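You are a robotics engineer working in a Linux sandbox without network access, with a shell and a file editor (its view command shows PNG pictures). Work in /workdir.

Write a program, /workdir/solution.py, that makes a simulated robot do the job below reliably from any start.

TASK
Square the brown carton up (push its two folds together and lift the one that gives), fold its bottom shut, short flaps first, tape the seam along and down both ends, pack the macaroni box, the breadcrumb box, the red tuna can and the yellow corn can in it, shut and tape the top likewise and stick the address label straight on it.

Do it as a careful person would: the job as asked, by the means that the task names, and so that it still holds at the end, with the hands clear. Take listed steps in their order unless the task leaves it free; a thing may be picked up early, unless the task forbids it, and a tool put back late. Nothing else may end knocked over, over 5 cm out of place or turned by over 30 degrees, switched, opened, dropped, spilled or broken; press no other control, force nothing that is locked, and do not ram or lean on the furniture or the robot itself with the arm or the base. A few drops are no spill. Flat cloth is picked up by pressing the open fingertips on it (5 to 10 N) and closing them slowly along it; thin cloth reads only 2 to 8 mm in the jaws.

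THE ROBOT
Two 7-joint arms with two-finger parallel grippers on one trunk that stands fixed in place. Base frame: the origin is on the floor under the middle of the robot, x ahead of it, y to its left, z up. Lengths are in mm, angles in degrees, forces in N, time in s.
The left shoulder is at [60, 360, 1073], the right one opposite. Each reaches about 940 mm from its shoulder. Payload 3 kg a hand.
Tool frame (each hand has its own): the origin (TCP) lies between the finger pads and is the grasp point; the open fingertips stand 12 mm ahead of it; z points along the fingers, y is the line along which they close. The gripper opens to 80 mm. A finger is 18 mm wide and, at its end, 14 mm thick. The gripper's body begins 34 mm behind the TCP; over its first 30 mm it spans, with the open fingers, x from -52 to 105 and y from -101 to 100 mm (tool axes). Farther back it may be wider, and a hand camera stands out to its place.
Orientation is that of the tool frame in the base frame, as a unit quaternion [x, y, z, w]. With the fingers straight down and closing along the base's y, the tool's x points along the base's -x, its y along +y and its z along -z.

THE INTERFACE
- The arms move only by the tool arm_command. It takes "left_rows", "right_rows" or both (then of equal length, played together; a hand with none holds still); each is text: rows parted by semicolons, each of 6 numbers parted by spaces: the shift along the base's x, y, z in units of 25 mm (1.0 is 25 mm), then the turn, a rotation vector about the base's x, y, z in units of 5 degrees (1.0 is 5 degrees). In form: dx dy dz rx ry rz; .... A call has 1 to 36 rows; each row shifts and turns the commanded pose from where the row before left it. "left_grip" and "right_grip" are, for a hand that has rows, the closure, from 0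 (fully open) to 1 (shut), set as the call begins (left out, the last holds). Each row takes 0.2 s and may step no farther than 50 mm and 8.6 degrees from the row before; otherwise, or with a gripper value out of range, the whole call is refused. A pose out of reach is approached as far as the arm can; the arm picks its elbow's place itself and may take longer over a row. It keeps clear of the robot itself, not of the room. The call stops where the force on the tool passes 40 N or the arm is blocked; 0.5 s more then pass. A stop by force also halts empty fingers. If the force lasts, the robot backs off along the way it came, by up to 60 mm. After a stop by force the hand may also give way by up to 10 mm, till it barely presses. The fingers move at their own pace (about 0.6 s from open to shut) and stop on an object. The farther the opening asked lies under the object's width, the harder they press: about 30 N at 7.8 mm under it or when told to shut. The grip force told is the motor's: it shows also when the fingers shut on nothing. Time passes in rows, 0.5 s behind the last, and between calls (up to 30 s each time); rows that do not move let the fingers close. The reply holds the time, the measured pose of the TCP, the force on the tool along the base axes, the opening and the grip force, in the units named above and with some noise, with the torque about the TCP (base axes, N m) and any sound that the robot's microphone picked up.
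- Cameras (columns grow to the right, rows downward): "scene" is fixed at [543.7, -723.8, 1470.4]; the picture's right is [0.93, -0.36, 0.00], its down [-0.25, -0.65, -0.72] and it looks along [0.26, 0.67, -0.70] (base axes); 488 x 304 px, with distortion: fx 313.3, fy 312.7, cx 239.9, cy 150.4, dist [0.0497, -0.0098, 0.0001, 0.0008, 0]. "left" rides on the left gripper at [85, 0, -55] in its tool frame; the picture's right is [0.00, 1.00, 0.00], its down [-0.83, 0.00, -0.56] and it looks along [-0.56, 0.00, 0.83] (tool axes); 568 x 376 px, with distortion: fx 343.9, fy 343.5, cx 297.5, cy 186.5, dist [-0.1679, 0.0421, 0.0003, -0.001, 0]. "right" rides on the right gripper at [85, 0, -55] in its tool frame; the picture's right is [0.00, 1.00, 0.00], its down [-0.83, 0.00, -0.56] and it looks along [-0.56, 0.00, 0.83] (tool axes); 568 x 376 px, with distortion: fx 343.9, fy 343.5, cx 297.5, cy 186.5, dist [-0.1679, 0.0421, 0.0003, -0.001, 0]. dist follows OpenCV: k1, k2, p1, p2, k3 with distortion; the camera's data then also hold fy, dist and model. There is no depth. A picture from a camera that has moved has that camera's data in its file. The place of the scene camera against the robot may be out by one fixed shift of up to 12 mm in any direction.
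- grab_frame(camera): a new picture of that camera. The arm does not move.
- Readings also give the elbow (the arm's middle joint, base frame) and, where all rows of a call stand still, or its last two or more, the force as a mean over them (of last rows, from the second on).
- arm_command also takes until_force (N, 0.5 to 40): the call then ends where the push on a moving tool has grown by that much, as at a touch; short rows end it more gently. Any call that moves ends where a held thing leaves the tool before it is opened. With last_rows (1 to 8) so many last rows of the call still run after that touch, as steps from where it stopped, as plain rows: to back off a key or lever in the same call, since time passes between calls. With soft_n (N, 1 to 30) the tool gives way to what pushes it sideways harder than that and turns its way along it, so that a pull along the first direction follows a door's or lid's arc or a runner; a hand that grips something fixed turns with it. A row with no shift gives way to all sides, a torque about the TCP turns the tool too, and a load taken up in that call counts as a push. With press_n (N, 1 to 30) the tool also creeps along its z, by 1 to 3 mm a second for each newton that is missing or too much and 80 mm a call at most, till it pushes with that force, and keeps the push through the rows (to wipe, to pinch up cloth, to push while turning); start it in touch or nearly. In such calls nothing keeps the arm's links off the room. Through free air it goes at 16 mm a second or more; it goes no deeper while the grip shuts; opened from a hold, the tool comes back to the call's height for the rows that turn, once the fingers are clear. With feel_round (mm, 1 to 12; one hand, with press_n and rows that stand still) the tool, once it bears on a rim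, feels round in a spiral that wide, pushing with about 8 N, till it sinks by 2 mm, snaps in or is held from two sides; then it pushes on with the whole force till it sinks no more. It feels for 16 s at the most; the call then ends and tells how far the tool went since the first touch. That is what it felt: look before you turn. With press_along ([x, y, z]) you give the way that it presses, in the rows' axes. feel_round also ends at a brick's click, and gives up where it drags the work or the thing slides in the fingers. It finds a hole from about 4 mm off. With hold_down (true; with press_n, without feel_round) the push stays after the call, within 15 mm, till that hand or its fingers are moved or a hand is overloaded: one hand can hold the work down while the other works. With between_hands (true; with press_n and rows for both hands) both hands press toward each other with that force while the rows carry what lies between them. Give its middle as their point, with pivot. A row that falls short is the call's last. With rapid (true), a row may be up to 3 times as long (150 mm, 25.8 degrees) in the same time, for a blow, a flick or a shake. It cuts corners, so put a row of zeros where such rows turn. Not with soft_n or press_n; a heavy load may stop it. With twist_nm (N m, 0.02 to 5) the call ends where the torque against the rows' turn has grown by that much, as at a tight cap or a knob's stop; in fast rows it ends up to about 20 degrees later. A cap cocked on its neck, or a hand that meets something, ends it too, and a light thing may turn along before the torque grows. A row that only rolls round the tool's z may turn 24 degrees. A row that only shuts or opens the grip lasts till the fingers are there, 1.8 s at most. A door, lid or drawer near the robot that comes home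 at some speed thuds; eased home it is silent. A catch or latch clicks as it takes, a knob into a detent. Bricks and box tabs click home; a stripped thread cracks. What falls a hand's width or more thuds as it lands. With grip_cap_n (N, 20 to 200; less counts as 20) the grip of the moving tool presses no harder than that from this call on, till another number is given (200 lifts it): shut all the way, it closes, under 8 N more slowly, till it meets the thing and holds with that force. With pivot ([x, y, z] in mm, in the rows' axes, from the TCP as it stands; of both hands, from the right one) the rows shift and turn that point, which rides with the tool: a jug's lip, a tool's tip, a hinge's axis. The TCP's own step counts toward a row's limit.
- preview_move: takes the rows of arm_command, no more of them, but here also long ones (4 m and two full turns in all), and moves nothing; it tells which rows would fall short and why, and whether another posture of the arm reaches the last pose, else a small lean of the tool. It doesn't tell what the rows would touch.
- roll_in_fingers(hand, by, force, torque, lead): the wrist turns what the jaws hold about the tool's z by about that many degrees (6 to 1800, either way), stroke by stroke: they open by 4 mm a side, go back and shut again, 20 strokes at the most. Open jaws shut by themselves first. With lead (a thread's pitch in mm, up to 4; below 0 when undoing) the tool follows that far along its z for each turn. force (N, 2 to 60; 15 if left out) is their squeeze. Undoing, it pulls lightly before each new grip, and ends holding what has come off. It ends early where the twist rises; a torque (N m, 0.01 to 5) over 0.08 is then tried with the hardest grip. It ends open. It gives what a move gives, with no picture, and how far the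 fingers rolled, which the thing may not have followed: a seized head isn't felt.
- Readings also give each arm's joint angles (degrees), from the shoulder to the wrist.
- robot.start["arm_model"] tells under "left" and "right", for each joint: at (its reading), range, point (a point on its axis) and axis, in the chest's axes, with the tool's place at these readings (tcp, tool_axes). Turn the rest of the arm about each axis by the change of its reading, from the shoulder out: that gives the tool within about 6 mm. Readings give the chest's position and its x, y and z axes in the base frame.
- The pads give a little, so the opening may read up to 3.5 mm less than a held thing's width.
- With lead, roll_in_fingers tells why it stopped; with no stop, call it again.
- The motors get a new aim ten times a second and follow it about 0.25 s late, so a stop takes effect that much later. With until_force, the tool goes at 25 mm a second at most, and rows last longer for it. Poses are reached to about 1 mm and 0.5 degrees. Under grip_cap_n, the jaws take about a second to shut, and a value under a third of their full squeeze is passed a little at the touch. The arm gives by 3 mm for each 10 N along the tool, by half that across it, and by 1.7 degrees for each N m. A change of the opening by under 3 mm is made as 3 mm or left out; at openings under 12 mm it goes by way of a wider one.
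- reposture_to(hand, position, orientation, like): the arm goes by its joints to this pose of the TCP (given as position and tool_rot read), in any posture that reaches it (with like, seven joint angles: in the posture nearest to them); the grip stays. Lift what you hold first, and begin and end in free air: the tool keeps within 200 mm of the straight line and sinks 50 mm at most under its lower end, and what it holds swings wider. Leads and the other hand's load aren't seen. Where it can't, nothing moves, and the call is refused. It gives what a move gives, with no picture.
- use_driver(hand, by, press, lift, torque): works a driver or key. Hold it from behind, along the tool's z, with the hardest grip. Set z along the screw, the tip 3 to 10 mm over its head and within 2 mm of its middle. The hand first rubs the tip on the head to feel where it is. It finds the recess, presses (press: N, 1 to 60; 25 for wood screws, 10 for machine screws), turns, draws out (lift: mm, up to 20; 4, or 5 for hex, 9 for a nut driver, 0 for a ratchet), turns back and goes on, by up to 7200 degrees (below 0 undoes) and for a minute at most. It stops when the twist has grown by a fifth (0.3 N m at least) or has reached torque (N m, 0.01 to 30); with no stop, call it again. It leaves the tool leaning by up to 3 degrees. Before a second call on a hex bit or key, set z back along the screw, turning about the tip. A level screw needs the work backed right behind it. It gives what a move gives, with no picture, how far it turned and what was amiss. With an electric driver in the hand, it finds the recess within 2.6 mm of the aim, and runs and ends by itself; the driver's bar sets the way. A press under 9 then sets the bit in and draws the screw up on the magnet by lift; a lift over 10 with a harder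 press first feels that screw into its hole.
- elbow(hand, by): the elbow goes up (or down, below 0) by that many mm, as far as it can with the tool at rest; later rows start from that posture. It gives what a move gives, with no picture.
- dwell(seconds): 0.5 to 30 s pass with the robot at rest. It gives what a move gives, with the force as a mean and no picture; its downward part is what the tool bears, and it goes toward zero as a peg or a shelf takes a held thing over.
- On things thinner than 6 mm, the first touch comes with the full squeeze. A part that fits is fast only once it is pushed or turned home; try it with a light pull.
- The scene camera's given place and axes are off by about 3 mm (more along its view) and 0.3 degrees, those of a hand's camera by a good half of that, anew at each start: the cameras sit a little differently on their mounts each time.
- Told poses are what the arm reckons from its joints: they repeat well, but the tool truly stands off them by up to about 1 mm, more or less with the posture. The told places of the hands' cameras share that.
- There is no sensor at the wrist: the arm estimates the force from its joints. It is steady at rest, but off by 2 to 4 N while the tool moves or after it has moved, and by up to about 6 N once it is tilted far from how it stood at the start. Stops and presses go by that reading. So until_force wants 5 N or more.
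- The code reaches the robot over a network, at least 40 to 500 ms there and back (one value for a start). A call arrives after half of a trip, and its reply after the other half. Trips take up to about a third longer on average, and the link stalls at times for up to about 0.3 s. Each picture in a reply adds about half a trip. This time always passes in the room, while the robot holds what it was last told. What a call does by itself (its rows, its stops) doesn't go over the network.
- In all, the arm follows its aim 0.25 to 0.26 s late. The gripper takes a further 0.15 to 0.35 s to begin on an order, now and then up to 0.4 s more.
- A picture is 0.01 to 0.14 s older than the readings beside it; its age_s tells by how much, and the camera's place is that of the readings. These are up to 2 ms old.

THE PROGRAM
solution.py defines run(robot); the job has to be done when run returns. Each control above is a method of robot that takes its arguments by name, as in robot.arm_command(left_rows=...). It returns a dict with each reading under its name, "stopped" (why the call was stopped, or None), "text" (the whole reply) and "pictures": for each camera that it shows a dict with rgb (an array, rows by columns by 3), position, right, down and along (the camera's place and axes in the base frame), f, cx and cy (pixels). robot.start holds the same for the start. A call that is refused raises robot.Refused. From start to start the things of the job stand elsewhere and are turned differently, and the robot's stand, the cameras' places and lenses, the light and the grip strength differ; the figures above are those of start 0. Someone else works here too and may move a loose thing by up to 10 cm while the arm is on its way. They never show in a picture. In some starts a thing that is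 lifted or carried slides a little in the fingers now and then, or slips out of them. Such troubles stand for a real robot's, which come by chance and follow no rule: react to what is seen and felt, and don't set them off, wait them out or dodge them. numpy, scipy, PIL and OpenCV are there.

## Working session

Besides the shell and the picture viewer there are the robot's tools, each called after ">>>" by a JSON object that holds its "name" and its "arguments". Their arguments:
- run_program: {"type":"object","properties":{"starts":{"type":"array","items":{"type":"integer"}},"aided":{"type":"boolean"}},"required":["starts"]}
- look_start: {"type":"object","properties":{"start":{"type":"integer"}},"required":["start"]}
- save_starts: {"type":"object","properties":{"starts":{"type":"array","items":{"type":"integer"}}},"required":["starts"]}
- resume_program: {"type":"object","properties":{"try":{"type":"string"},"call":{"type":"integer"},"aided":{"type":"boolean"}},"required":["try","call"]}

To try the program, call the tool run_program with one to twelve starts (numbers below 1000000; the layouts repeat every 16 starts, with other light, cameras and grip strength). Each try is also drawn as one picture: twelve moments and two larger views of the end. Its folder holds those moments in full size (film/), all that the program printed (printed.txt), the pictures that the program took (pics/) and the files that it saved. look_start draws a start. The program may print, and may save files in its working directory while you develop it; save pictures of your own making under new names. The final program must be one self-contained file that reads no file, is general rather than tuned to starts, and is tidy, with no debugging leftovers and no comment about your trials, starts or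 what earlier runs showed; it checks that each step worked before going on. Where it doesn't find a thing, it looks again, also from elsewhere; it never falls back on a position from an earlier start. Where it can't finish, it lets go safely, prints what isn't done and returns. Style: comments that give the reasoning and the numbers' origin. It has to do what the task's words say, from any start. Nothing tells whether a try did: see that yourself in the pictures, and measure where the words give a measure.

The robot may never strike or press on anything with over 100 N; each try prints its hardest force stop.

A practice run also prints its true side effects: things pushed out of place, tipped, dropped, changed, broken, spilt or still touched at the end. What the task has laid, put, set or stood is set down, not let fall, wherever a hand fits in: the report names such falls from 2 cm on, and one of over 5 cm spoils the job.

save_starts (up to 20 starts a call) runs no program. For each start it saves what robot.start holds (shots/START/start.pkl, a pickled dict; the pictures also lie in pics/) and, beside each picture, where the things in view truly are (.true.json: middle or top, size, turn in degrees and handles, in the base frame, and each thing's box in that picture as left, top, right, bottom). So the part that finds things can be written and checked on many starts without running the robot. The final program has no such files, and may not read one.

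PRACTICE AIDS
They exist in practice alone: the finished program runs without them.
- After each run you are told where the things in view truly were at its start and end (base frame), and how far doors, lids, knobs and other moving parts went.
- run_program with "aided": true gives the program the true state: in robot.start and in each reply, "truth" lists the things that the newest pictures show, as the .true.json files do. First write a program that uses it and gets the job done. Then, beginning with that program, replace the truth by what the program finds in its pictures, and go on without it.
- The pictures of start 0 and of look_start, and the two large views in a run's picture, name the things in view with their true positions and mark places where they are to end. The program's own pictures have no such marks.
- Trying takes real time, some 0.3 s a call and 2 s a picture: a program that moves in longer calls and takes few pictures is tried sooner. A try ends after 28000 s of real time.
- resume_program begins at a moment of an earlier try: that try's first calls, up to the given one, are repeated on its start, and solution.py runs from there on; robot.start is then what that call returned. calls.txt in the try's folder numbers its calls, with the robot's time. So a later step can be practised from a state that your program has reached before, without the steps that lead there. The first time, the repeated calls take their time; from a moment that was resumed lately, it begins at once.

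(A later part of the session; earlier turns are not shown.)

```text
truly, at the start (base frame, mm): brown carton middle [723.0, -125.0, 752.0], turned -90.0 degrees; macaroni box middle [917.0, -98.0, 770.0], turned 162.0 degrees; brown carton inside top [678.0, -125.0, 828.0], turned -90.0 degrees; breadcrumb box middle [922.0, -239.0, 767.0], turned 145.0 degrees; red tuna can middle [578.0, 109.0, 769.0], turned 2.0 degrees; yellow corn can middle [645.0, 199.0, 771.0], turned 38.0 degrees; address label middle [848.0, 145.0, 825.0], turned -90.0 degrees; brown carton back bottom flap middle [634.0, -275.0, 761.0], turned to 0.0 degrees (shut 90.0, open 0.0); brown carton right bottom flap middle [638.0, -310.0, 754.0], turned to -0.0 degrees (shut 90.0, open 0.0); brown carton back wall middle [723.0, -275.0, 761.0], turned to 178.0 degrees (shut 90.0, open 0.0); brown carton right wall middle [723.0, -310.0, 754.0], turned to 2.0 degrees (shut 90.0, open 0.0); brown carton front bottom flap middle [634.0, -125.0, 752.0], turned to 0.0 degrees (shut 90.0, open 0.0); brown carton left bottom flap middle [638.0, -90.0, 758.0], turned to 0.0 degrees (shut 90.0, open 0.0); brown carton back top flap middle [812.0, -275.0, 761.0], turned to 0.0 degrees (shut 90.0, open 0.0); brown carton right top flap middle [808.0, -310.0, 754.0], turned to -0.0 degrees (shut 90.0, open 0.0); brown carton left wall middle [723.0, -90.0, 758.0], turned to 2.0 degrees (shut 90.0, open 0.0)
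truly, at the end (base frame, mm): brown carton middle [647.0, -162.0, 876.0], turned -12.0 degrees; macaroni box middle [826.0, -272.0, 804.0], turned -92.0 degrees; brown carton inside top [663.0, -87.0, 921.0], turned -12.0 degrees; breadcrumb box middle [827.0, -271.0, 767.0], turned -90.0 degrees; red tuna can middle [578.0, 109.0, 769.0], turned 2.0 degrees; yellow corn can middle [645.0, 199.0, 771.0], turned 38.0 degrees; address label middle [848.0, 145.0, 825.0], turned -90.0 degrees; brown carton back bottom flap middle [678.0, -42.0, 951.0], turned to 51.6 degrees (shut 90.0, open 0.0); brown carton left bottom flap middle [593.0, -74.0, 924.0], turned to 88.7 degrees (shut 90.0, open 0.0); brown carton front bottom flap middle [654.0, -132.0, 950.0], turned to 52.9 degrees (shut 90.0, open 0.0); brown carton back wall middle [684.0, -13.0, 876.0], turned to 92.4 degrees (shut 90.0, open 0.0); brown carton left wall middle [556.0, -64.0, 876.0], turned to 87.6 degrees (shut 90.0, open 0.0); brown carton right bottom flap middle [738.0, -101.0, 924.0], turned to 88.7 degrees (shut 90.0, open 0.0); brown carton left top flap middle [556.0, -64.0, 792.0], turned to 0.0 degrees (shut 90.0, open 0.0); brown carton back top flap middle [684.0, -14.0, 788.0], turned to 1.4 degrees (shut 90.0, open 0.0); brown carton right wall middle [775.0, -110.0, 876.0], turned to 87.6 degrees (shut 90.0, open 0.0)
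truly, parts that move: brown carton back bottom flap turns from 90 (shut) to 0 (open) degrees: 0 at the start, -63.8 to 90.3 on the way, 51.6 at the end; brown carton right bottom flap turns from 90 (shut) to 0 (open) degrees: -0 at the start, -1.1 to 128 on the way, 88.7 at the end; brown carton back wall turns from 90 (shut) to 0 (open) degrees: 178 at the start, 45 to 178 on the way, 92.4 at the end; brown carton right wall turns from 90 (shut) to 0 (open) degrees: 2 at the start, 2 to 135 on the way, 87.6 at the end; brown carton front bottom flap turns from 90 (shut) to 0 (open) degrees: 0 at the start, -63.9 to 90.3 on the way, 52.9 at the end; brown carton left bottom flap turns from 90 (shut) to 0 (open) degrees: 0 at the start, 0 to 125.7 on the way, 88.7 at the end; brown carton back top flap turns from 90 (shut) to 0 (open) degrees: 0 at the start, 0 to 1.7 on the way, 1.4 at the end; brown carton right top flap turns from 90 (shut) to 0 (open) degrees: -0 at the start, -0 to 1.5 on the way, 1.5 at the end
The right hand has lost what it held.
The right hand has lost what it held.
BAD 1 did not see how the tape gun lies

start 604: the program ran to its end; ended at 419 s after 193 calls; force stops 0; side effects: none; picture: runs/103_start604/film.png
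truly, at the start (base frame, mm): brown carton middle [709.0, -301.0, 752.0], turned -71.0 degrees; macaroni box middle [929.0, -192.0, 770.0], turned -105.0 degrees; brown carton inside top [667.0, -316.0, 828.0], turned -71.0 degrees; breadcrumb box middle [927.0, -381.0, 767.0], turned -129.0 degrees; red tuna can middle [639.0, -111.0, 769.0], turned 110.0 degrees; yellow corn can middle [671.0, 27.0, 771.0], turned -119.0 degrees; address label middle [875.0, -5.0, 825.0], turned -88.0 degrees; brown carton left bottom flap middle [618.0, -296.0, 758.0], turned to 0.0 degrees (shut 90.0, open 0.0); brown carton front bottom flap middle [626.0, -330.0, 752.0], turned to 0.0 degrees (shut 90.0, open 0.0); brown carton back bottom flap middle [675.0, -472.0, 761.0], turned to 0.0 degrees (shut 90.0, open 0.0); brown carton left wall middle [698.0, -268.0, 758.0], turned to 2.0 degrees (shut 90.0, open 0.0); brown carton right bottom flap middle [690.0, -504.0, 754.0], turned to -0.0 degrees (shut 90.0, open 0.0); brown carton back wall middle [759.0, -443.0, 761.0], turned to 178.0 degrees (shut 90.0, open 0.0); brown carton left top flap middle [778.0, -240.0, 758.0], turned to 0.0 degrees (shut 90.0, open 0.0); brown carton front top flap middle [793.0, -272.0, 752.0], turned to 0.0 degrees (shut 90.0, open 0.0)
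truly, at the end (base frame, mm): brown carton middle [639.0, -213.0, 876.0], turned -13.0 degrees; macaroni box middle [825.0, -319.0, 804.0], turned -88.0 degrees; brown carton inside top [656.0, -138.0, 921.0], turned -13.0 degrees; breadcrumb box middle [826.0, -320.0, 767.0], turned 90.0 degrees; red tuna can middle [750.0, 56.0, 769.0], turned 140.0 degrees; yellow corn can middle [671.0, 27.0, 771.0], turned -119.0 degrees; address label middle [875.0, -5.0, 825.0], turned -88.0 degrees; brown carton front bottom flap middle [646.0, -183.0, 950.0], turned to 52.8 degrees (shut 90.0, open 0.0); brown carton back bottom flap middle [671.0, -93.0, 951.0], turned to 51.6 degrees (shut 90.0, open 0.0); brown carton left bottom flap middle [586.0, -123.0, 924.0], turned to 88.4 degrees (shut 90.0, open 0.0); brown carton right bottom flap middle [730.0, -154.0, 924.0], turned to 88.3 degrees (shut 90.0, open 0.0); brown carton back wall middle [678.0, -64.0, 876.0], turned to 91.7 degrees (shut 90.0, open 0.0); brown carton left wall middle [550.0, -113.0, 876.0], turned to 88.3 degrees (shut 90.0, open 0.0); brown carton right wall middle [767.0, -164.0, 876.0], turned to 88.3 degrees (shut 90.0, open 0.0); brown carton front top flap middle [639.0, -214.0, 788.0], turned to -0.9 degrees (shut 90.0, open 0.0); brown carton left top flap middle [550.0, -113.0, 792.0], turned to 0.0 degrees (shut 90.0, open 0.0)
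truly, parts that move: brown carton left bottom flap turns from 90 (shut) to 0 (open) degrees: 0 at the start, 0 to 123.5 on the way, 88.4 at the end; brown carton front bottom flap turns from 90 (shut) to 0 (open) degrees: 0 at the start, -63.5 to 90.3 on the way, 52.8 at the end; brown carton back bottom flap turns from 90 (shut) to 0 (open) degrees: 0 at the start, -62.6 to 90.3 on the way, 51.6 at the end; brown carton left wall turns from 90 (shut) to 0 (open) degrees: 2 at the start, 2 to 135 on the way, 88.3 at the end; brown carton right bottom flap turns from 90 (shut) to 0 (open) degrees: -0 at the start, -1.3 to 128.2 on the way, 88.3 at the end; brown carton back wall turns from 90 (shut) to 0 (open) degrees: 178 at the start, 45 to 178 on the way, 91.7 at the end; brown carton left top flap turns from 90 (shut) to 0 (open) degrees: 0 at the start, 0 to 0 on the way, 0 at the end; brown carton front top flap turns from 90 (shut) to 0 (open) degrees: 0 at the start, -0.9 to 1.6 on the way, -0.9 at the end
The right hand has lost what it held.
The right hand has lost what it held.
BAD 0 did not see how the tape gun lies

start 605: the program ran to its end; ended at 408 s after 180 calls; force stops 0; side effects: none; picture: runs/103_start605/film.png
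truly, at the start (base frame, mm): brown carton middle [732.0, -185.0, 752.0], turned -95.0 degrees; macaroni box middle [910.0, -82.0, 770.0], turned 84.0 degrees; brown carton inside top [688.0, -181.0, 828.0], turned -95.0 degrees; breadcrumb box middle [894.0, -228.0, 767.0], turned 75.0 degrees; red tuna can middle [649.0, 52.0, 769.0], turned 90.0 degrees; yellow corn can middle [742.0, -1.0, 771.0], turned 24.0 degrees; address label middle [902.0, 77.0, 825.0], turned -109.0 degrees; brown carton back bottom flap middle [630.0, -326.0, 761.0], turned to 0.0 degrees (shut 90.0, open 0.0); brown carton right bottom flap middle [630.0, -361.0, 754.0], turned to -0.0 degrees (shut 90.0, open 0.0); brown carton front bottom flap middle [644.0, -177.0, 752.0], turned to 0.0 degrees (shut 90.0, open 0.0); brown carton back wall middle [718.0, -334.0, 761.0], turned to 178.0 degrees (shut 90.0, open 0.0); brown carton right wall middle [715.0, -369.0, 754.0], turned to 2.0 degrees (shut 90.0, open 0.0); brown carton left bottom flap middle [651.0, -142.0, 758.0], turned to 0.0 degrees (shut 90.0, open 0.0); brown carton left wall middle [735.0, -150.0, 758.0], turned to 2.0 degrees (shut 90.0, open 0.0); brown carton back top flap middle [806.0, -343.0, 761.0], turned to 0.0 degrees (shut 90.0, open 0.0); red tape gun middle [742.0, -518.0, 779.0], turned 9.0 degrees
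truly, at the end (base frame, mm): brown carton middle [676.0, -186.0, 876.0], turned -11.0 degrees; macaroni box middle [827.0, -319.0, 804.0], turned 90.0 degrees; brown carton inside top [690.0, -110.0, 921.0], turned -11.0 degrees; breadcrumb box middle [826.0, -318.0, 767.0], turned 90.0 degrees; red tuna can middle [649.0, 52.0, 769.0], turned 90.0 degrees; yellow corn can middle [584.0, 114.0, 771.0], turned 23.0 degrees; address label middle [902.0, 77.0, 825.0], turned -109.0 degrees; red tape gun middle [642.0, -366.0, 837.0], turned -119.0 degrees; brown carton front bottom flap middle [681.0, -156.0, 950.0], turned to 53.1 degrees (shut 90.0, open 0.0); brown carton back bottom flap middle [705.0, -65.0, 951.0], turned to 51.3 degrees (shut 90.0, open 0.0); brown carton left bottom flap middle [620.0, -99.0, 924.0], turned to 88.7 degrees (shut 90.0, open 0.0); brown carton left wall middle [583.0, -90.0, 876.0], turned to 87.6 degrees (shut 90.0, open 0.0); brown carton back wall middle [710.0, -36.0, 876.0], turned to 92.4 degrees (shut 90.0, open 0.0); brown carton right bottom flap middle [766.0, -123.0, 924.0], turned to 88.7 degrees (shut 90.0, open 0.0); brown carton left top flap middle [583.0, -90.0, 792.0], turned to -0.0 degrees (shut 90.0, open 0.0); brown carton back top flap middle [710.0, -37.0, 788.0], turned to 1.3 degrees (shut 90.0, open 0.0)
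truly, parts that move: brown carton back bottom flap turns from 90 (shut) to 0 (open) degrees: 0 at the start, -62.4 to 90.3 on the way, 51.3 at the end; brown carton right bottom flap turns from 90 (shut) to 0 (open) degrees: -0 at the start, -1.5 to 128.1 on the way, 88.7 at the end; brown carton front bottom flap turns from 90 (shut) to 0 (open) degrees: 0 at the start, -64 to 90.3 on the way, 53.1 at the end; brown carton back wall turns from 90 (shut) to 0 (open) degrees: 178 at the start, 45 to 178 on the way, 92.4 at the end; brown carton right wall turns from 90 (shut) to 0 (open) degrees: 2 at the start, 2 to 135 on the way, 87.6 at the end; brown carton left bottom flap turns from 90 (shut) to 0 (open) degrees: 0 at the start, 0 to 124.3 on the way, 88.7 at the end; brown carton left wall turns from 90 (shut) to 0 (open) degrees: 2 at the start, 2 to 135 on the way, 87.6 at the end; brown carton back top flap turns from 90 (shut) to 0 (open) degrees: 0 at the start, -0.1 to 1.8 on the way, 1.3 at the end
The right hand has lost what it held.
BAD 1 did not see how the tape gun lies

start 606: the program ran to its end; ended at 399 s after 168 calls; force stops 0; side effects: none; picture: runs/103_start606/film.png
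truly, at the start (base frame, mm): brown carton middle [723.0, -225.0, 752.0], turned -90.0 degrees; macaroni box middle [900.0, -194.0, 770.0], turned 89.0 degrees; brown carton inside top [678.0, -225.0, 828.0], turned -90.0 degrees; breadcrumb box middle [900.0, -381.0, 767.0], turned 116.0 degrees; red tuna can middle [606.0, 68.0, 769.0], turned 83.0 degrees; yellow corn can middle [596.0, -59.0, 771.0], turned -109.0 degrees; address label middle [848.0, 45.0, 825.0], turned -90.0 degrees; brown carton back bottom flap middle [634.0, -375.0, 761.0], turned to 0.0 degrees (shut 90.0, open 0.0); brown carton right bottom flap middle [638.0, -410.0, 754.0], turned to -0.0 degrees (shut 90.0, open 0.0); label feeder middle [874.0, 45.0, 787.0], turned -90.0 degrees; brown carton back wall middle [723.0, -375.0, 761.0], turned to 178.0 degrees (shut 90.0, open 0.0); brown carton right wall middle [723.0, -410.0, 754.0], turned to 2.0 degrees (shut 90.0, open 0.0); brown carton front bottom flap middle [634.0, -225.0, 752.0], turned to 0.0 degrees (shut 90.0, open 0.0); brown carton left bottom flap middle [638.0, -190.0, 758.0], turned to 0.0 degrees (shut 90.0, open 0.0); brown carton back top flap middle [812.0, -375.0, 761.0], turned to 0.0 degrees (shut 90.0, open 0.0); brown carton right top flap middle [808.0, -410.0, 754.0], turned to -0.0 degrees (shut 90.0, open 0.0)
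truly, at the end (base frame, mm): brown carton middle [567.0, -173.0, 876.0], turned -35.0 degrees; macaroni box middle [831.0, -320.0, 804.0], turned 93.0 degrees; brown carton inside top [611.0, -110.0, 921.0], turned -35.0 degrees; breadcrumb box middle [826.0, -320.0, 767.0], turned -90.0 degrees; red tuna can middle [606.0, 68.0, 769.0], turned 83.0 degrees; yellow corn can middle [689.0, 86.0, 771.0], turned -79.0 degrees; address label middle [848.0, 45.0, 825.0], turned -90.0 degrees; brown carton left bottom flap middle [552.0, -71.0, 924.0], turned to 88.8 degrees (shut 90.0, open 0.0); brown carton back bottom flap middle [643.0, -75.0, 951.0], turned to 51.3 degrees (shut 90.0, open 0.0); brown carton left wall middle [521.0, -48.0, 876.0], turned to 87.4 degrees (shut 90.0, open 0.0); brown carton back wall middle [660.0, -51.0, 876.0], turned to 92.6 degrees (shut 90.0, open 0.0); brown carton front bottom flap middle [584.0, -148.0, 950.0], turned to 52.9 degrees (shut 90.0, open 0.0); brown carton right bottom flap middle [675.0, -153.0, 924.0], turned to 88.7 degrees (shut 90.0, open 0.0); brown carton right wall middle [705.0, -176.0, 876.0], turned to 87.4 degrees (shut 90.0, open 0.0); brown carton left top flap middle [522.0, -48.0, 792.0], turned to 0.1 degrees (shut 90.0, open 0.0); brown carton back top flap middle [659.0, -51.0, 788.0], turned to 1.3 degrees (shut 90.0, open 0.0)
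truly, parts that move: brown carton back bottom flap turns from 90 (shut) to 0 (open) degrees: 0 at the start, -63.1 to 90.3 on the way, 51.3 at the end; brown carton right bottom flap turns from 90 (shut) to 0 (open) degrees: -0 at the start, -1.9 to 126.8 on the way, 88.7 at the end; brown carton back wall turns from 90 (shut) to 0 (open) degrees: 178 at the start, 45 to 178 on the way, 92.6 at the end; brown carton right wall turns from 90 (shut) to 0 (open) degrees: 2 at the start, 2 to 135 on the way, 87.4 at the end; brown carton front bottom flap turns from 90 (shut) to 0 (open) degrees: 0 at the start, -63.6 to 90.3 on the way, 52.9 at the end; brown carton left bottom flap turns from 90 (shut) to 0 (open) degrees: 0 at the start, 0 to 127.4 on the way, 88.8 at the end; brown carton back top flap turns from 90 (shut) to 0 (open) degrees: 0 at the start, -0.1 to 1.7 on the way, 1.3 at the end; brown carton right top flap turns from 90 (shut) to 0 (open) degrees: -0 at the start, -0 to -0 on the way, -0 at the end
The right hand has lost what it held.
BAD 0 did not see how the tape gun lies

start 607: the program ran to its end; ended at 389 s after 167 calls; force stops 0; side effects: kit tape gun on the floor; picture: runs/103_start607/film.png
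truly, at the start (base frame, mm): macaroni box middle [895.0, -99.0, 770.0], turned -86.0 degrees; brown carton inside top [668.0, -236.0, 828.0], turned -105.0 degrees; breadcrumb box middle [905.0, -250.0, 767.0], turned -78.0 degrees; red tuna can middle [766.0, -46.0, 769.0], turned 28.0 degrees; yellow corn can middle [737.0, 47.0, 771.0], turned 3.0 degrees; address label middle [878.0, 41.0, 825.0], turned -83.0 degrees; brown carton back bottom flap middle [587.0, -370.0, 761.0], turned to 0.0 degrees (shut 90.0, open 0.0); brown carton right bottom flap middle [582.0, -405.0, 754.0], turned to -0.0 degrees (shut 90.0, open 0.0); brown carton back wall middle [673.0, -393.0, 761.0], turned to 178.0 degrees (shut 90.0, open 0.0); brown carton right wall middle [664.0, -427.0, 754.0], turned to 2.0 degrees (shut 90.0, open 0.0); brown carton front bottom flap middle [625.0, -225.0, 752.0], turned to 0.0 degrees (shut 90.0, open 0.0); brown carton left bottom flap middle [638.0, -192.0, 758.0], turned to 0.0 degrees (shut 90.0, open 0.0); brown carton back top flap middle [759.0, -415.0, 761.0], turned to 0.0 degrees (shut 90.0, open 0.0); brown carton right top flap middle [747.0, -448.0, 754.0], turned to -0.0 degrees (shut 90.0, open 0.0); brown carton left wall middle [720.0, -214.0, 758.0], turned to 2.0 degrees (shut 90.0, open 0.0); brown carton front top flap middle [797.0, -270.0, 752.0], turned to 0.0 degrees (shut 90.0, open 0.0)
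truly, at the end (base frame, mm): brown carton middle [665.0, -214.0, 876.0], turned -12.0 degrees; macaroni box middle [824.0, -318.0, 804.0], turned -90.0 degrees; brown carton inside top [680.0, -139.0, 921.0], turned -12.0 degrees; breadcrumb box middle [825.0, -319.0, 767.0], turned -90.0 degrees; red tuna can middle [644.0, 63.0, 769.0], turned 88.0 degrees; yellow corn can middle [737.0, 47.0, 771.0], turned 3.0 degrees; address label middle [878.0, 41.0, 825.0], turned -83.0 degrees; brown carton front bottom flap middle [671.0, -184.0, 950.0], turned to 53.0 degrees (shut 90.0, open 0.0); brown carton back bottom flap middle [696.0, -94.0, 951.0], turned to 52.0 degrees (shut 90.0, open 0.0); brown carton left bottom flap middle [611.0, -126.0, 924.0], turned to 88.7 degrees (shut 90.0, open 0.0); brown carton right bottom flap middle [756.0, -153.0, 924.0], turned to 88.7 degrees (shut 90.0, open 0.0); brown carton left wall middle [574.0, -117.0, 876.0], turned to 87.7 degrees (shut 90.0, open 0.0); brown carton back wall middle [702.0, -65.0, 876.0], turned to 92.3 degrees (shut 90.0, open 0.0); brown carton right wall middle [793.0, -162.0, 876.0], turned to 87.7 degrees (shut 90.0, open 0.0); brown carton front top flap middle [665.0, -214.0, 788.0], turned to -0.1 degrees (shut 90.0, open 0.0); brown carton left top flap middle [574.0, -117.0, 792.0], turned to -0.0 degrees (shut 90.0, open 0.0)
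truly, parts that move: brown carton back bottom flap turns from 90 (shut) to 0 (open) degrees: 0 at the start, -62.9 to 90.3 on the way, 52 at the end; brown carton right bottom flap turns from 90 (shut) to 0 (open) degrees: -0 at the start, -0.8 to 127.8 on the way, 88.7 at the end; brown carton back wall turns from 90 (shut) to 0 (open) degrees: 178 at the start, 45 to 178 on the way, 92.3 at the end; brown carton right wall turns from 90 (shut) to 0 (open) degrees: 2 at the start, 2 to 135 on the way, 87.7 at the end; brown carton front bottom flap turns from 90 (shut) to 0 (open) degrees: 0 at the start, -64.4 to 90.3 on the way, 53 at the end; brown carton left bottom flap turns from 90 (shut) to 0 (open) degrees: 0 at the start, 0 to 125.8 on the way, 88.7 at the end; brown carton back top flap turns from 90 (shut) to 0 (open) degrees: 0 at the start, 0 to 1.7 on the way, 1.7 at the end; brown carton right top flap turns from 90 (shut) to 0 (open) degrees: -0 at the start, -0.1 to -0 on the way, -0 at the end
The right hand has lost what it held.
BAD 0 did not see the tape gun

start 608: the program ran to its end; ended at 593 s after 250 calls; force stops 0; side effects: none; picture: runs/103_start608/film.png
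truly, at the start (base frame, mm): brown carton middle [718.0, -132.0, 752.0], turned -92.0 degrees; macaroni box middle [911.0, -155.0, 770.0], turned 178.0 degrees; brown carton inside top [673.0, -130.0, 828.0], turned -92.0 degrees; breadcrumb box middle [900.0, -293.0, 767.0], turned -114.0 degrees; red tuna can middle [740.0, 150.0, 769.0], turned 91.0 degrees; yellow corn can middle [752.0, 65.0, 771.0], turned -135.0 degrees; address label middle [853.0, 62.0, 825.0], turned -94.0 degrees; brown carton back bottom flap middle [623.0, -278.0, 761.0], turned to 0.0 degrees (shut 90.0, open 0.0); brown carton back wall middle [711.0, -282.0, 761.0], turned to 178.0 degrees (shut 90.0, open 0.0); red tape gun middle [772.0, -468.0, 779.0], turned 15.0 degrees; brown carton back top flap middle [800.0, -285.0, 761.0], turned to 0.0 degrees (shut 90.0, open 0.0); brown carton front bottom flap middle [629.0, -128.0, 752.0], turned to 0.0 degrees (shut 90.0, open 0.0); brown carton left bottom flap middle [634.0, -93.0, 758.0], turned to 0.0 degrees (shut 90.0, open 0.0); brown carton left wall middle [719.0, -97.0, 758.0], turned to 2.0 degrees (shut 90.0, open 0.0); label feeder middle [879.0, 61.0, 787.0], turned -94.0 degrees; brown carton front top flap middle [807.0, -136.0, 752.0], turned to 0.0 degrees (shut 90.0, open 0.0)
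truly, at the end (base frame, mm): brown carton middle [668.0, -170.0, 876.0], turned -9.0 degrees; macaroni box middle [830.0, -217.0, 804.0], turned -54.0 degrees; brown carton inside top [681.0, -94.0, 921.0], turned -9.0 degrees; breadcrumb box middle [827.0, -266.0, 767.0], turned -87.0 degrees; red tuna can middle [740.0, 150.0, 769.0], turned 91.0 degrees; yellow corn can middle [584.0, 103.0, 771.0], turned 135.0 degrees; address label middle [853.0, 63.0, 825.0], turned -94.0 degrees; red tape gun middle [792.0, -415.0, 779.0], turned -96.0 degrees; brown carton front top flap middle [668.0, -170.0, 788.0], turned to -0.1 degrees (shut 90.0, open 0.0); wooden linen tray middle [803.0, -758.0, 767.0], turned -90.0 degrees; brown carton right wall middle [794.0, -112.0, 876.0], turned to 87.4 degrees (shut 90.0, open 0.0); brown carton front bottom flap middle [673.0, -140.0, 950.0], turned to 53.0 degrees (shut 90.0, open 0.0); brown carton back bottom flap middle [694.0, -49.0, 950.0], turned to 52.4 degrees (shut 90.0, open 0.0); brown carton right top flap middle [794.0, -112.0, 792.0], turned to -0.0 degrees (shut 90.0, open 0.0); brown carton right bottom flap middle [757.0, -105.0, 924.0], turned to 88.8 degrees (shut 90.0, open 0.0); brown carton left bottom flap middle [611.0, -85.0, 924.0], turned to 88.8 degrees (shut 90.0, open 0.0)
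truly, parts that move: brown carton back bottom flap turns from 90 (shut) to 0 (open) degrees: 0 at the start, -62.9 to 90.3 on the way, 52.4 at the end; brown carton back wall turns from 90 (shut) to 0 (open) degrees: 178 at the start, 45 to 178 on the way, 92.6 at the end; brown carton back top flap turns from 90 (shut) to 0 (open) degrees: 0 at the start, -7.4 to 1.7 on the way, 1.6 at the end; brown carton front bottom flap turns from 90 (shut) to 0 (open) degrees: 0 at the start, -63.2 to 90.3 on the way, 53 at the end; brown carton left bottom flap turns from 90 (shut) to 0 (open) degrees: 0 at the start, 0 to 127 on the way, 88.8 at the end; brown carton left wall turns from 90 (shut) to 0 (open) degrees: 2 at the start, 2 to 135 on the way, 87.4 at the end; brown carton front top flap turns from 90 (shut) to 0 (open) degrees: 0 at the start, -0.1 to 2.2 on the way, -0.1 at the end; brown carton left top flap turns from 90 (shut) to 0 (open) degrees: 0 at the start, 0 to 12.2 on the way, 1.2 at the end
The right hand has lost what it held.
The right hand has lost what it held.
BAD 1 could not lay the tape gun right

start 609: the program ran to its end; ended at 430 s after 183 calls; force stops 0; side effects: none; picture: runs/103_start609/film.png
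truly, at the start (base frame, mm): brown carton middle [723.0, -275.0, 752.0], turned -90.0 degrees; macaroni box middle [915.0, -227.0, 770.0], turned -168.0 degrees; brown carton inside top [678.0, -275.0, 828.0], turned -90.0 degrees; breadcrumb box middle [909.0, -411.0, 767.0], turned -99.0 degrees; red tuna can middle [589.0, -2.0, 769.0], turned 174.0 degrees; yellow corn can middle [741.0, -17.0, 771.0], turned 44.0 degrees; address label middle [848.0, -5.0, 825.0], turned -90.0 degrees; brown carton front bottom flap middle [634.0, -275.0, 752.0], turned to 0.0 degrees (shut 90.0, open 0.0); brown carton back bottom flap middle [634.0, -425.0, 761.0], turned to 0.0 degrees (shut 90.0, open 0.0); brown carton left bottom flap middle [638.0, -240.0, 758.0], turned to 0.0 degrees (shut 90.0, open 0.0); brown carton right bottom flap middle [638.0, -460.0, 754.0], turned to -0.0 degrees (shut 90.0, open 0.0); brown carton back wall middle [723.0, -425.0, 761.0], turned to 178.0 degrees (shut 90.0, open 0.0); brown carton left wall middle [723.0, -240.0, 758.0], turned to 2.0 degrees (shut 90.0, open 0.0); brown carton right wall middle [723.0, -461.0, 754.0], turned to 2.0 degrees (shut 90.0, open 0.0)
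truly, at the end (base frame, mm): brown carton middle [673.0, -217.0, 876.0], turned -9.0 degrees; macaroni box middle [826.0, -323.0, 804.0], turned -89.0 degrees; brown carton inside top [686.0, -141.0, 921.0], turned -9.0 degrees; breadcrumb box middle [824.0, -321.0, 767.0], turned -90.0 degrees; red tuna can middle [673.0, 55.0, 769.0], turned 175.0 degrees; yellow corn can middle [583.0, 54.0, 771.0], turned -47.0 degrees; address label middle [848.0, -5.0, 825.0], turned -90.0 degrees; brown carton front bottom flap middle [678.0, -187.0, 950.0], turned to 53.1 degrees (shut 90.0, open 0.0); brown carton back bottom flap middle [699.0, -96.0, 950.0], turned to 52.3 degrees (shut 90.0, open 0.0); brown carton left bottom flap middle [616.0, -131.0, 924.0], turned to 88.7 degrees (shut 90.0, open 0.0); brown carton right bottom flap middle [762.0, -152.0, 924.0], turned to 88.7 degrees (shut 90.0, open 0.0); brown carton left wall middle [578.0, -124.0, 876.0], turned to 87.7 degrees (shut 90.0, open 0.0); brown carton back wall middle [704.0, -66.0, 876.0], turned to 92.3 degrees (shut 90.0, open 0.0); brown carton right wall middle [799.0, -159.0, 876.0], turned to 87.7 degrees (shut 90.0, open 0.0); brown carton front top flap middle [673.0, -217.0, 788.0], turned to -0.1 degrees (shut 90.0, open 0.0); brown carton left top flap middle [578.0, -124.0, 792.0], turned to -0.0 degrees (shut 90.0, open 0.0)
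truly, parts that move: brown carton front bottom flap turns from 90 (shut) to 0 (open) degrees: 0 at the start, -62.5 to 90.3 on the way, 53.1 at the end; brown carton back bottom flap turns from 90 (shut) to 0 (open) degrees: 0 at the start, -61.9 to 90.3 on the way, 52.3 at the end; brown carton left bottom flap turns from 90 (shut) to 0 (open) degrees: 0 at the start, 0 to 127.6 on the way, 88.7 at the end; brown carton right bottom flap turns from 90 (shut) to 0 (open) degrees: -0 at the start, -2 to 126.4 on the way, 88.7 at the end; brown carton back wall turns from 90 (shut) to 0 (open) degrees: 178 at the start, 45 to 178 on the way, 92.3 at the end; brown carton left wall turns from 90 (shut) to 0 (open) degrees: 2 at the start, 2 to 135 on the way, 87.7 at the end; brown carton right wall turns from 90 (shut) to 0 (open) degrees: 2 at the start, 2 to 135 on the way, 87.7 at the end; brown carton back top flap turns from 90 (shut) to 0 (open) degrees: 0 at the start, 0 to 2.1 on the way, 1.7 at the end
The right hand has lost what it held.
BAD 1 did not see the tape gun

start 612: the program ran to its end; ended at 449 s after 205 calls; force stops 0; side effects: none; picture: runs/103_start612/film.png
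truly, at the start (base frame, mm): brown carton middle [723.0, -325.0, 752.0], turned -90.0 degrees; macaroni box middle [924.0, -263.0, 770.0], turned -142.0 degrees; brown carton inside top [678.0, -325.0, 828.0], turned -90.0 degrees; breadcrumb box middle [924.0, -450.0, 767.0], turned 175.0 degrees; red tuna can middle [765.0, -9.0, 769.0], turned 10.0 degrees; yellow corn can middle [605.0, -130.0, 771.0], turned -32.0 degrees; address label middle [848.0, -55.0, 825.0], turned -90.0 degrees; brown carton back bottom flap middle [634.0, -475.0, 761.0], turned to 0.0 degrees (shut 90.0, open 0.0); brown carton right bottom flap middle [638.0, -510.0, 754.0], turned to -0.0 degrees (shut 90.0, open 0.0); brown carton front bottom flap middle [634.0, -325.0, 752.0], turned to 0.0 degrees (shut 90.0, open 0.0); brown carton left bottom flap middle [638.0, -290.0, 758.0], turned to 0.0 degrees (shut 90.0, open 0.0)
truly, at the end (base frame, mm): brown carton middle [664.0, -232.0, 876.0], turned -13.0 degrees; macaroni box middle [827.0, -346.0, 804.0], turned -89.0 degrees; brown carton inside top [681.0, -157.0, 921.0], turned -13.0 degrees; breadcrumb box middle [826.0, -345.0, 767.0], turned 91.0 degrees; red tuna can middle [675.0, 7.0, 769.0], turned -47.0 degrees; yellow corn can middle [586.0, 7.0, 771.0], turned -32.0 degrees; address label middle [848.0, -55.0, 825.0], turned -90.0 degrees; brown carton front bottom flap middle [671.0, -202.0, 950.0], turned to 52.8 degrees (shut 90.0, open 0.0); brown carton right bottom flap middle [755.0, -174.0, 924.0], turned to 88.2 degrees (shut 90.0, open 0.0); brown carton back bottom flap middle [696.0, -112.0, 951.0], turned to 51.0 degrees (shut 90.0, open 0.0); brown carton left bottom flap middle [611.0,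 -142.0, 924.0], turned to 88.3 degrees (shut 90.0, open 0.0); brown carton left wall middle [574.0, -132.0, 876.0], turned to 88.4 degrees (shut 90.0, open 0.0); brown carton back wall middle [703.0, -83.0, 876.0], turned to 91.6 degrees (shut 90.0, open 0.0); brown carton right wall middle [792.0, -183.0, 876.0], turned to 88.4 degrees (shut 90.0, open 0.0); brown carton front top flap middle [663.0, -233.0, 788.0], turned to -1.1 degrees (shut 90.0, open 0.0); brown carton left top flap middle [575.0, -132.0, 792.0], turned to 1.1 degrees (shut 90.0, open 0.0)
truly, parts that move: brown carton back bottom flap turns from 90 (shut) to 0 (open) degrees: 0 at the start, -63 to 90.3 on the way, 51 at the end; brown carton right bottom flap turns from 90 (shut) to 0 (open) degrees: -0 at the start, -1.4 to 125.7 on the way, 88.2 at the end; brown carton front bottom flap turns from 90 (shut) to 0 (open) degrees: 0 at the start, -63.5 to 90.3 on the way, 52.8 at the end; brown carton left bottom flap turns from 90 (shut) to 0 (open) degrees: 0 at the start, 0 to 121.9 on the way, 88.3 at the end; brown carton back wall turns from 90 (shut) to 0 (open) degrees: 178 at the start, 45 to 178 on the way, 91.6 at the end; brown carton left wall turns from 90 (shut) to 0 (open) degrees: 2 at the start, 2 to 135 on the way, 88.4 at the end; brown carton left top flap turns from 90 (shut) to 0 (open) degrees: 0 at the start, 0 to 5 on the way, 1.1 at the end; brown carton back top flap turns from 90 (shut) to 0 (open) degrees: 0 at the start, -2 to 1.7 on the way, 1.7 at the end
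The right hand has lost what it held.
The right hand has lost what it held.
BAD 1 did not see the tape gun

start 615: the program crashed; ended at 164 s after 96 calls; force stops 0; side effects: none; picture: runs/103_start615/film.png
truly, at the start (base frame, mm): brown carton middle [735.0, -298.0, 752.0], turned -92.0 degrees; macaroni box middle [924.0, -173.0, 770.0], turned -70.0 degrees; brown carton inside top [690.0, -297.0, 828.0], turned -92.0 degrees; breadcrumb box middle [925.0, -389.0, 767.0], turned 1.0 degrees; red tuna can middle [634.0, -107.0, 769.0], turned 131.0 degrees; yellow corn can middle [668.0, 37.0, 771.0], turned -89.0 degrees; address label middle [839.0, -8.0, 825.0], turned -85.0 degrees; brown carton back bottom flap middle [641.0, -445.0, 761.0], turned to 0.0 degrees (shut 90.0, open 0.0); brown carton right bottom flap middle [644.0, -480.0, 754.0], turned to -0.0 degrees (shut 90.0, open 0.0); brown carton front bottom flap middle [646.0, -295.0, 752.0], turned to 0.0 degrees (shut 90.0, open 0.0); brown carton back wall middle [730.0, -448.0, 761.0], turned to 178.0 degrees (shut 90.0, open 0.0); brown carton left bottom flap middle [651.0, -260.0, 758.0], turned to 0.0 degrees (shut 90.0, open 0.0); brown carton left wall middle [736.0, -263.0, 758.0], turned to 2.0 degrees (shut 90.0, open 0.0); brown carton back top flap middle [819.0, -451.0, 761.0], turned to 0.0 degrees (shut 90.0, open 0.0); red tape gun middle [751.0, -632.0, 779.0], turned 17.0 degrees; brown carton front top flap middle [824.0, -301.0, 752.0], turned to 0.0 degrees (shut 90.0, open 0.0)
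truly, at the end (base frame, mm): brown carton middle [671.0, -251.0, 752.0], turned -91.0 degrees; macaroni box middle [850.0, -242.0, 786.0], turned -69.0 degrees; brown carton inside top [627.0, -251.0, 828.0], turned -91.0 degrees; breadcrumb box middle [824.0, -349.0, 767.0], turned -94.0 degrees; red tuna can middle [584.0, 55.0, 769.0], turned 130.0 degrees; yellow corn can middle [668.0, 37.0, 771.0], turned -89.0 degrees; address label middle [839.0, -8.0, 825.0], turned -85.0 degrees; brown carton back bottom flap middle [581.0, -400.0, 761.0], turned to 0.0 degrees (shut 90.0, open 0.0); brown carton back wall middle [670.0, -401.0, 761.0], turned to 178.0 degrees (shut 90.0, open 0.0); brown carton front bottom flap middle [582.0, -250.0, 752.0], turned to 0.1 degrees (shut 90.0, open 0.0); brown carton back top flap middle [759.0, -402.0, 761.0], turned to 0.0 degrees (shut 90.0, open 0.0); brown carton left bottom flap middle [587.0, -215.0, 758.0], turned to 0.0 degrees (shut 90.0, open 0.0); brown carton left wall middle [672.0, -216.0, 758.0], turned to 2.0 degrees (shut 90.0, open 0.0); brown carton front top flap middle [760.0, -252.0, 752.0], turned to 0.0 degrees (shut 90.0, open 0.0); brown carton left top flap middle [757.0, -217.0, 758.0], turned to 0.0 degrees (shut 90.0, open 0.0)
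truly, parts that move: brown carton back bottom flap turns from 90 (shut) to 0 (open) degrees: 0 at the start, 0 to 0 on the way, 0 at the end; brown carton right bottom flap turns from 90 (shut) to 0 (open) degrees: -0 at the start, -0 to -0 on the way, -0 at the end; brown carton front bottom flap turns from 90 (shut) to 0 (open) degrees: 0 at the start, 0 to 0.1 on the way, 0.1 at the end; brown carton back wall turns from 90 (shut) to 0 (open) degrees: 178 at the start, 178 to 178 on the way, 178 at the end; brown carton left bottom flap turns from 90 (shut) to 0 (open) degrees: 0 at the start, 0 to 0 on the way, 0 at the end; brown carton left wall turns from 90 (shut) to 0 (open) degrees: 2 at the start, 2 to 2 on the way, 2 at the end; brown carton back top flap turns from 90 (shut) to 0 (open) degrees: 0 at the start, 0 to 0 on the way, 0 at the end; brown carton front top flap turns from 90 (shut) to 0 (open) degrees: 0 at the start, 0 to 0 on the way, 0 at the end
The right hand has lost what it held.
The right hand has lost what it held.
FAILED make room for the carton could not take hold of the macaroni box
Traceback (most recent call last):
  File "solution.py", line 2040, in run
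    job.check_carton(90, 90, [R], sides=(90, 75, 45))
    ~~~~~~~~~~~~~~~~^^^^^^^^^^^^^^^^^^^^^^^^^^^^^^^^^
  File "solution.py", line 967, in check_carton
    views = self.look_at_carton(which, along)
  File "solution.py", line 957, in look_at_carton
    target = self.carton.point(10, 0, -45)
             ^^^^^^^^^^^^^^^^^
AttributeError: 'NoneType' object has no attribute 'point'
```

```bash
cd /workdir; for s in 600 615; do echo == $s; grep -E "SEE goods (brea|maca)|stopped|leant|heard|Trouble|line [0-9]+, in" runs/103_start$s/log.txt | sed -E 's/ F .* g([0-9.]+) q( -?[0-9]+){7}/ g\1/; s/ q[0-9.\/]+ ERR.*//; s/SEE goods //' | cut -c1-130 | tail -32; done
```

```text
== 600
maca [912.6 -89.9 750. ] y-6.4 
brea [ 882.  -183.5  750. ] y10.2 
maca [912.2 -89.9 750. ] y-6.9 
brea [ 881.9 -183.6  750. ] y9.4 
maca [912.5 -89.7 750. ] y-6.6 
brea [ 881.7 -183.5  750. ] y10.2 
#33 t56 r slide_fla:1229 e12.9/0.2 698.4 -124.0 774.9 g80.1 stopped in row 1 (right hand): UF
maca [912.5 -89.6 750. ] y-6.4 
brea [ 881.4 -183.7  750. ] y9.8 
brea [ 882.2 -182.9  750. ] y8.6 
#42 t73 r pick:1045 e25.8/0.4 869.1 -188.3 802.6 g65.8 stopped in row 1 (right hand): UF
brea [ 856.6 -248.9  750. ] y8.5 
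brea [ 871.9 -246.9  750. ] y7.9 
brea [ 873.  -246.6  750. ] y7.1 
brea [ 854.2 -255.8  750. ] y6.9 
brea [ 854.1 -255.8  750. ] y6.9 
brea [ 860.5 -235.5  750. ] y7.2 
brea [ 860.5 -235.5  750. ] y7.2 
brea [ 855.4 -254.3  750. ] y6.9 
brea [ 855.4 -254.6  750. ] y7.0 
brea [ 861.4 -235.   750. ] y7.0 
brea [ 861.3 -235.1  750. ] y7.1 
brea [ 857.9 -252.9  750. ] y6.8 
  File "solution.py", line 1965, in play
  File "solution.py", line 1165, in make_room
  File "solution.py", line 1094, in shift_goods
    raise Trouble('found no way to move the ' + name)
<run_path>.Trouble: found no way to move the breadcrumb box
== 615
brea [ 926.3 -387.6  750. ] y0.6 
#20 t28 r slide_fla:1229 e13.0/0.1 731.1 -374.3 775.0 g80.0 stopped in row 1 (right hand): UF
maca [ 921.6 -172.   750. ] y109.6 
brea [ 923.6 -387.9  750. ] y0.3 
brea [ 924.5 -388.9  750. ] y0.5 
maca [ 922.6 -172.2  750. ] y109.6 
brea [ 828.7 -341.   750. ] y89.6 
maca [ 922.9 -173.1  750. ] y110.7 
maca [ 868.5 -204.5  750. ] y103.6 
maca [ 868.9 -204.   750. ] y103.9 
#52 t95 r pick:1047 e23.9/0.3 858.3 -206.9 846.1 g0.0 stopped in row 4 (right hand): the held thing left the tool; the commanded p
maca [ 867.6 -205.3  750. ] y104.0 
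#60 t107 r shift_goo:1087 e69.5/4.2 834.4 -302.6 899.4 g0.0 stopped in row 4 (right hand): the held thing left the tool; the comma
maca [ 861.8 -237.9  750. ] y125.7 
maca [ 842.8 -245.1  750. ] y103.0 
maca [ 861.2 -237.4  750. ] y125.6 
maca NOT did not see the macaroni box
maca [ 861.5 -238.2  750. ] y125.6 
maca [ 843.  -245.2  750. ] y103.2 
maca [ 861.1 -237.6  750. ] y125.5 
maca [ 843.1 -245.3  750. ] y103.3 
maca [ 861.6 -237.8  750. ] y125.4 
maca NOT did not see the macaroni box
maca [ 861.6 -237.6  750. ] y125.6 
maca NOT did not see the macaroni box
maca [ 861.2 -237.9  750. ] y125.4 
  File "solution.py", line 1965, in play
  File "solution.py", line 1167, in make_room
  File "solution.py", line 1083, in shift_goods
  File "solution.py", line 1050, in pick
    raise Trouble('could not take hold of the ' + name)
<run_path>.Trouble: could not take hold of the macaroni box
```

```bash
cd /workdir; sed -n "$(grep -n 'def gets_down' src/j_job.py | cut -d: -f1),$(grep -n 'def choose_places' src/j_job.py | cut -d: -f1)p" src/j_job.py;  sed -n "$(grep -n 'def good_spots' src/j_job.py | cut -d: -f1),+52p" src/j_job.py
```

```text
        def gets_down(pose):
            return self.fits(hand, pose, gap, [name]) and all(
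                self.clearance(hand_points(shifted(pose, up * Z), gap), [name]) > 3 for up in (40, 80, 120))

        def choose():
            thing = self.things[name]
            for grasp in grasps(thing):
                if self.fits(hand, thing.grasp(*grasp), gap, [name]):
                    for goal in map(thing.at, spots):
                        for pose in (goal.grasp(camera, *grasp[1:]) for camera in cameras(goal)):
                            if gets_down(pose):
                                plan[:] = goal, pose
                                return grasp

        self.set_out.pop(name, None)
        for _ in range(5):
            if not self.pick(hand, name, choose):
                self.slide_goods(hand, name, spots)
            else:
                try:
                    hands.put(hand, plan[1], self.safe_height(), gap - 2)
                    self.things[name] = self.set_out[name] = plan[0]
                    hands.move(hand, backed(hands.aim[hand], 70), step=25)
                except Slipped:
                    self.things[name] = self.from_above(see_goods, name)
            if self.waits(name):
                return
        raise Trouble('found no way to move the ' + name)

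    def waits(self, name):
        return name in self.set_out and np.linalg.norm(self.things[name].origin - self.set_out[name].origin) < 8

    def slide_goods(self, to_hand, name, spots):
        """Slide a thing that can't be gripped, with the fingertips on its top: it holds to them better than
        to the table. A can goes straight to one of the spots if it can; else the thing goes toward a shoulder
        and into the open. Leaning by 45 degrees, the hand reaches farthest. A box is touched beyond its
        middle if possible, so that it doesn't tip over its near edge."""
        hands, thing = self.hands, self.things[name]

        def on_top(beyond, hand, along, swerve, lean, by=0, up=0):
            reach = Frame(thing.point(along, 0, 0) + by, azimuth(thing.origin - SHOULDER[hand]) + swerve)
            return reach.tip((beyond, 0, thing.size[2] + up), 0, lean, edge=-1)

        def room(by):
            outline = thing.outline() + by
            return min(self.clearance(outline, [name]), outline[:, 0].min() - self.near_edge + 8,
                       self.left_edge - outline[:, 1].max() + 8)

        moves = [heading(a) * length for a in range(0, 360, 15) for length in (20, 35, 50, 65)]
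        moves.sort(key=lambda by: np.linalg.norm(thing.origin + by - SHOULDER[to_hand]) - min(room(by), 25))
        straight = [spot.origin - thing.origin for spot in spots if thing.distance(spot.origin[None]) < 80]
        moves = [by for by in (straight if thing.cylinder else []) + moves if min(room(0.6 * by), room(by)) > 8]
        beyond, along = ([0], [0]) if thing.cylinder else ((8, 2, -4), (0, -20, 20))
        touches = product(beyond, (to_hand, L if to_hand == R else R), along, (0, -20, 20, -40, 40, -60), (45, 35, 20, 8))
        ways = ((touch, by) for touch in touches if self.fits(touch[1], on_top(*touch), 0, [name])
                for by in moves[:20] if self.fits(touch[1], on_top(*touch, by), 0, [name]))
        touch, by = next(ways, (None, None))
        if touch is None:
            raise Trouble('the %s is out of reach' % name)
        hand = touch[1]
        self.travel_alone(hand, backed(on_top(*touch), 90))
        if self.still_there(hand, name):
            goal, thing = thing.at(Frame(thing.origin + by, thing.yaw)), self.things[name]
            by = goal.origin - thing.origin
            # Aimed this much too low, the arm presses with about 13 N; it is softer far out, where the boxes
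            # lie. A lighter press or a faster pull lets the fingertips slip.
            low = -7 if thing.cylinder else -11
            hands.move(hand, on_top(*touch, 0, 12), gap=0)
            hands.move(hand, on_top(*touch, 0, low), step=6)
            hands.move(hand, on_top(*touch, by, low), step=2)
            self.things[name] = goal
            if thing.cylinder and any(np.allclose(spot.origin, goal.origin) for spot in spots):
                self.set_out[name] = goal
            hands.move(hand, on_top(*touch, by, 20), backed(on_top(*touch, by, 20), 70), step=25)
            hands.grip(hand, 80)
            self.still_there(hand, name)

    def make_room(self):
        """Bring the flat carton to where both hands reach all round it, and the goods to where they can
        still be taken once the carton stands in front of them. A fresh look decides each move."""
        self.from_above(self.take_stock)
        if not self.work:
            self.choose_places()
        # Behind the right end of the flat carton there is room for one box only, so they are stacked.
        stack = [self.work.moved(160, y, 0, 90) for y in (-145, -155, -165)]
        for _ in range(14):
            can = self.can_to_move()
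            beside = [self.things[name] for name in BOXES if self.things[name].origin[0] < stack[0].origin[0] - 10]
            left = min([self.fold.origin[1]] + [thing.outline()[:, 1].min() - 10 for thing in beside
                                                if thing.origin[1] > self.flat.origin[1]])
            goal = Frame((self.work.origin[0], left - 185, TABLE))
            lower, upper = (self.things[name] for name in BOXES)
            with self.attempt():
                if can:
                    self.shift_goods(L, *can)
                elif np.linalg.norm(self.flat.origin - goal.origin) > 6 or abs(self.flat.yaw) > 2.5:
                    self.slide_flat(goal)
                elif np.linalg.norm(lower.origin - stack[1].origin) > 20:
                    self.shift_goods(R, BREADCRUMBS, stack)
                elif upper.origin[2] < TABLE + 10:
                    self.shift_goods(R, MACARONI, [lower.moved(0, 0, lower.size[2])])
                else:
                    return
            self.from_above(self.take_stock)
        raise Trouble('the things would not stay in their places')

    def choose_places(self):
    def good_spots(self, name):
        """Free places for a thing to wait in, the best first: beside the carton, on the side of its hand.
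        Only the tuna can is low enough to stand under the left hand's camera, so it leaves the table's front
        to the corn."""
        thing, side = self.things[name], SIDE[HOLDS[name][0]]
        best = vec(self.near_edge + (38 if name == CORN else 128), self.work.origin[1] + side * 240, TABLE)
        ys = np.arange(self.left_edge - 32, self.work.origin[1] - 300, -10)
        grid = [Frame((x, y, TABLE), 90) for x in self.near_edge + np.arange(38, 300, 15) for y in ys
                if side * (y - self.work.origin[1]) > 150]
        grid.sort(key=lambda spot: np.linalg.norm((spot.origin - best) * (1, 2, 0)))
        free = (spot for spot in grid if self.clearance(thing.at(spot).outline(), [name, 'flat']) > 30)
        return list(islice((spot for spot in free if self.stands_well(name, thing.at(spot), 6)), 8))

    def slide_flat(self, goal):
        """Slide and turn the flat carton by two fingertips on its middle. It only turns with them while it
        slides, so it makes a detour toward the robot."""
        hands, flat = self.hands, self.flat
        self.travel_alone(R, self.view(R, flat.point(25, 0, 0), 0, 25, 370))
        flat = see_flat([self.look(R)], flat)
        hands.travel({R: flat.tip((0, 0, 30), 180)}, TABLE + 100)
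        if hands.meets(R, flat.tip((0, 0, 0), 180), force=6):
            press = hands.aim[R][0][2] - 12 - TABLE - 5
            pulled = Frame((goal.origin[0] - min(5 * abs(flat.yaw), 40), flat.origin[1], TABLE), 0.4 * flat.yaw)
            hands.move(R, *(f.tip((0, 0, press), 180) for f in (flat, pulled, goal)), step=15, swing=3)
            self.set_flat(goal)
        hands.shift(R, 30 * Z)

    # Setting the carton up

    def square_up(self):
        """Push the folds together and lift the right one, which gives; then bend the carton well past
        square, since the creases spring back by a third."""
        for _ in range(3):
            if self.lift_fold():
                break
            self.make_room()
        else:
            raise Trouble('the fold would not rise')
        del self.things['flat']
        for seconds in (10, 20, 30):
            with self.attempt():
                self.bend_past_square(seconds)
            self.carton = self.fold.moved(2, -111, WIDTH + 2 * CARD)
            with suppress(NotSeen):
                self.carton = see_tube(self.look_at_carton(), self.carton)
                if abs(self.carton.shear) < 6:
                    return
                self.fold = self.carton.moved(-2, 111 + WIDTH / 2 * sind(self.carton.shear), -WIDTH - 2 * CARD)
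        raise Trouble('it would not stay square')

    def on_left_fold(self, push, up):
        return self.fold.tip((-8, -push, up), 90, -1.5, edge=-1)
```

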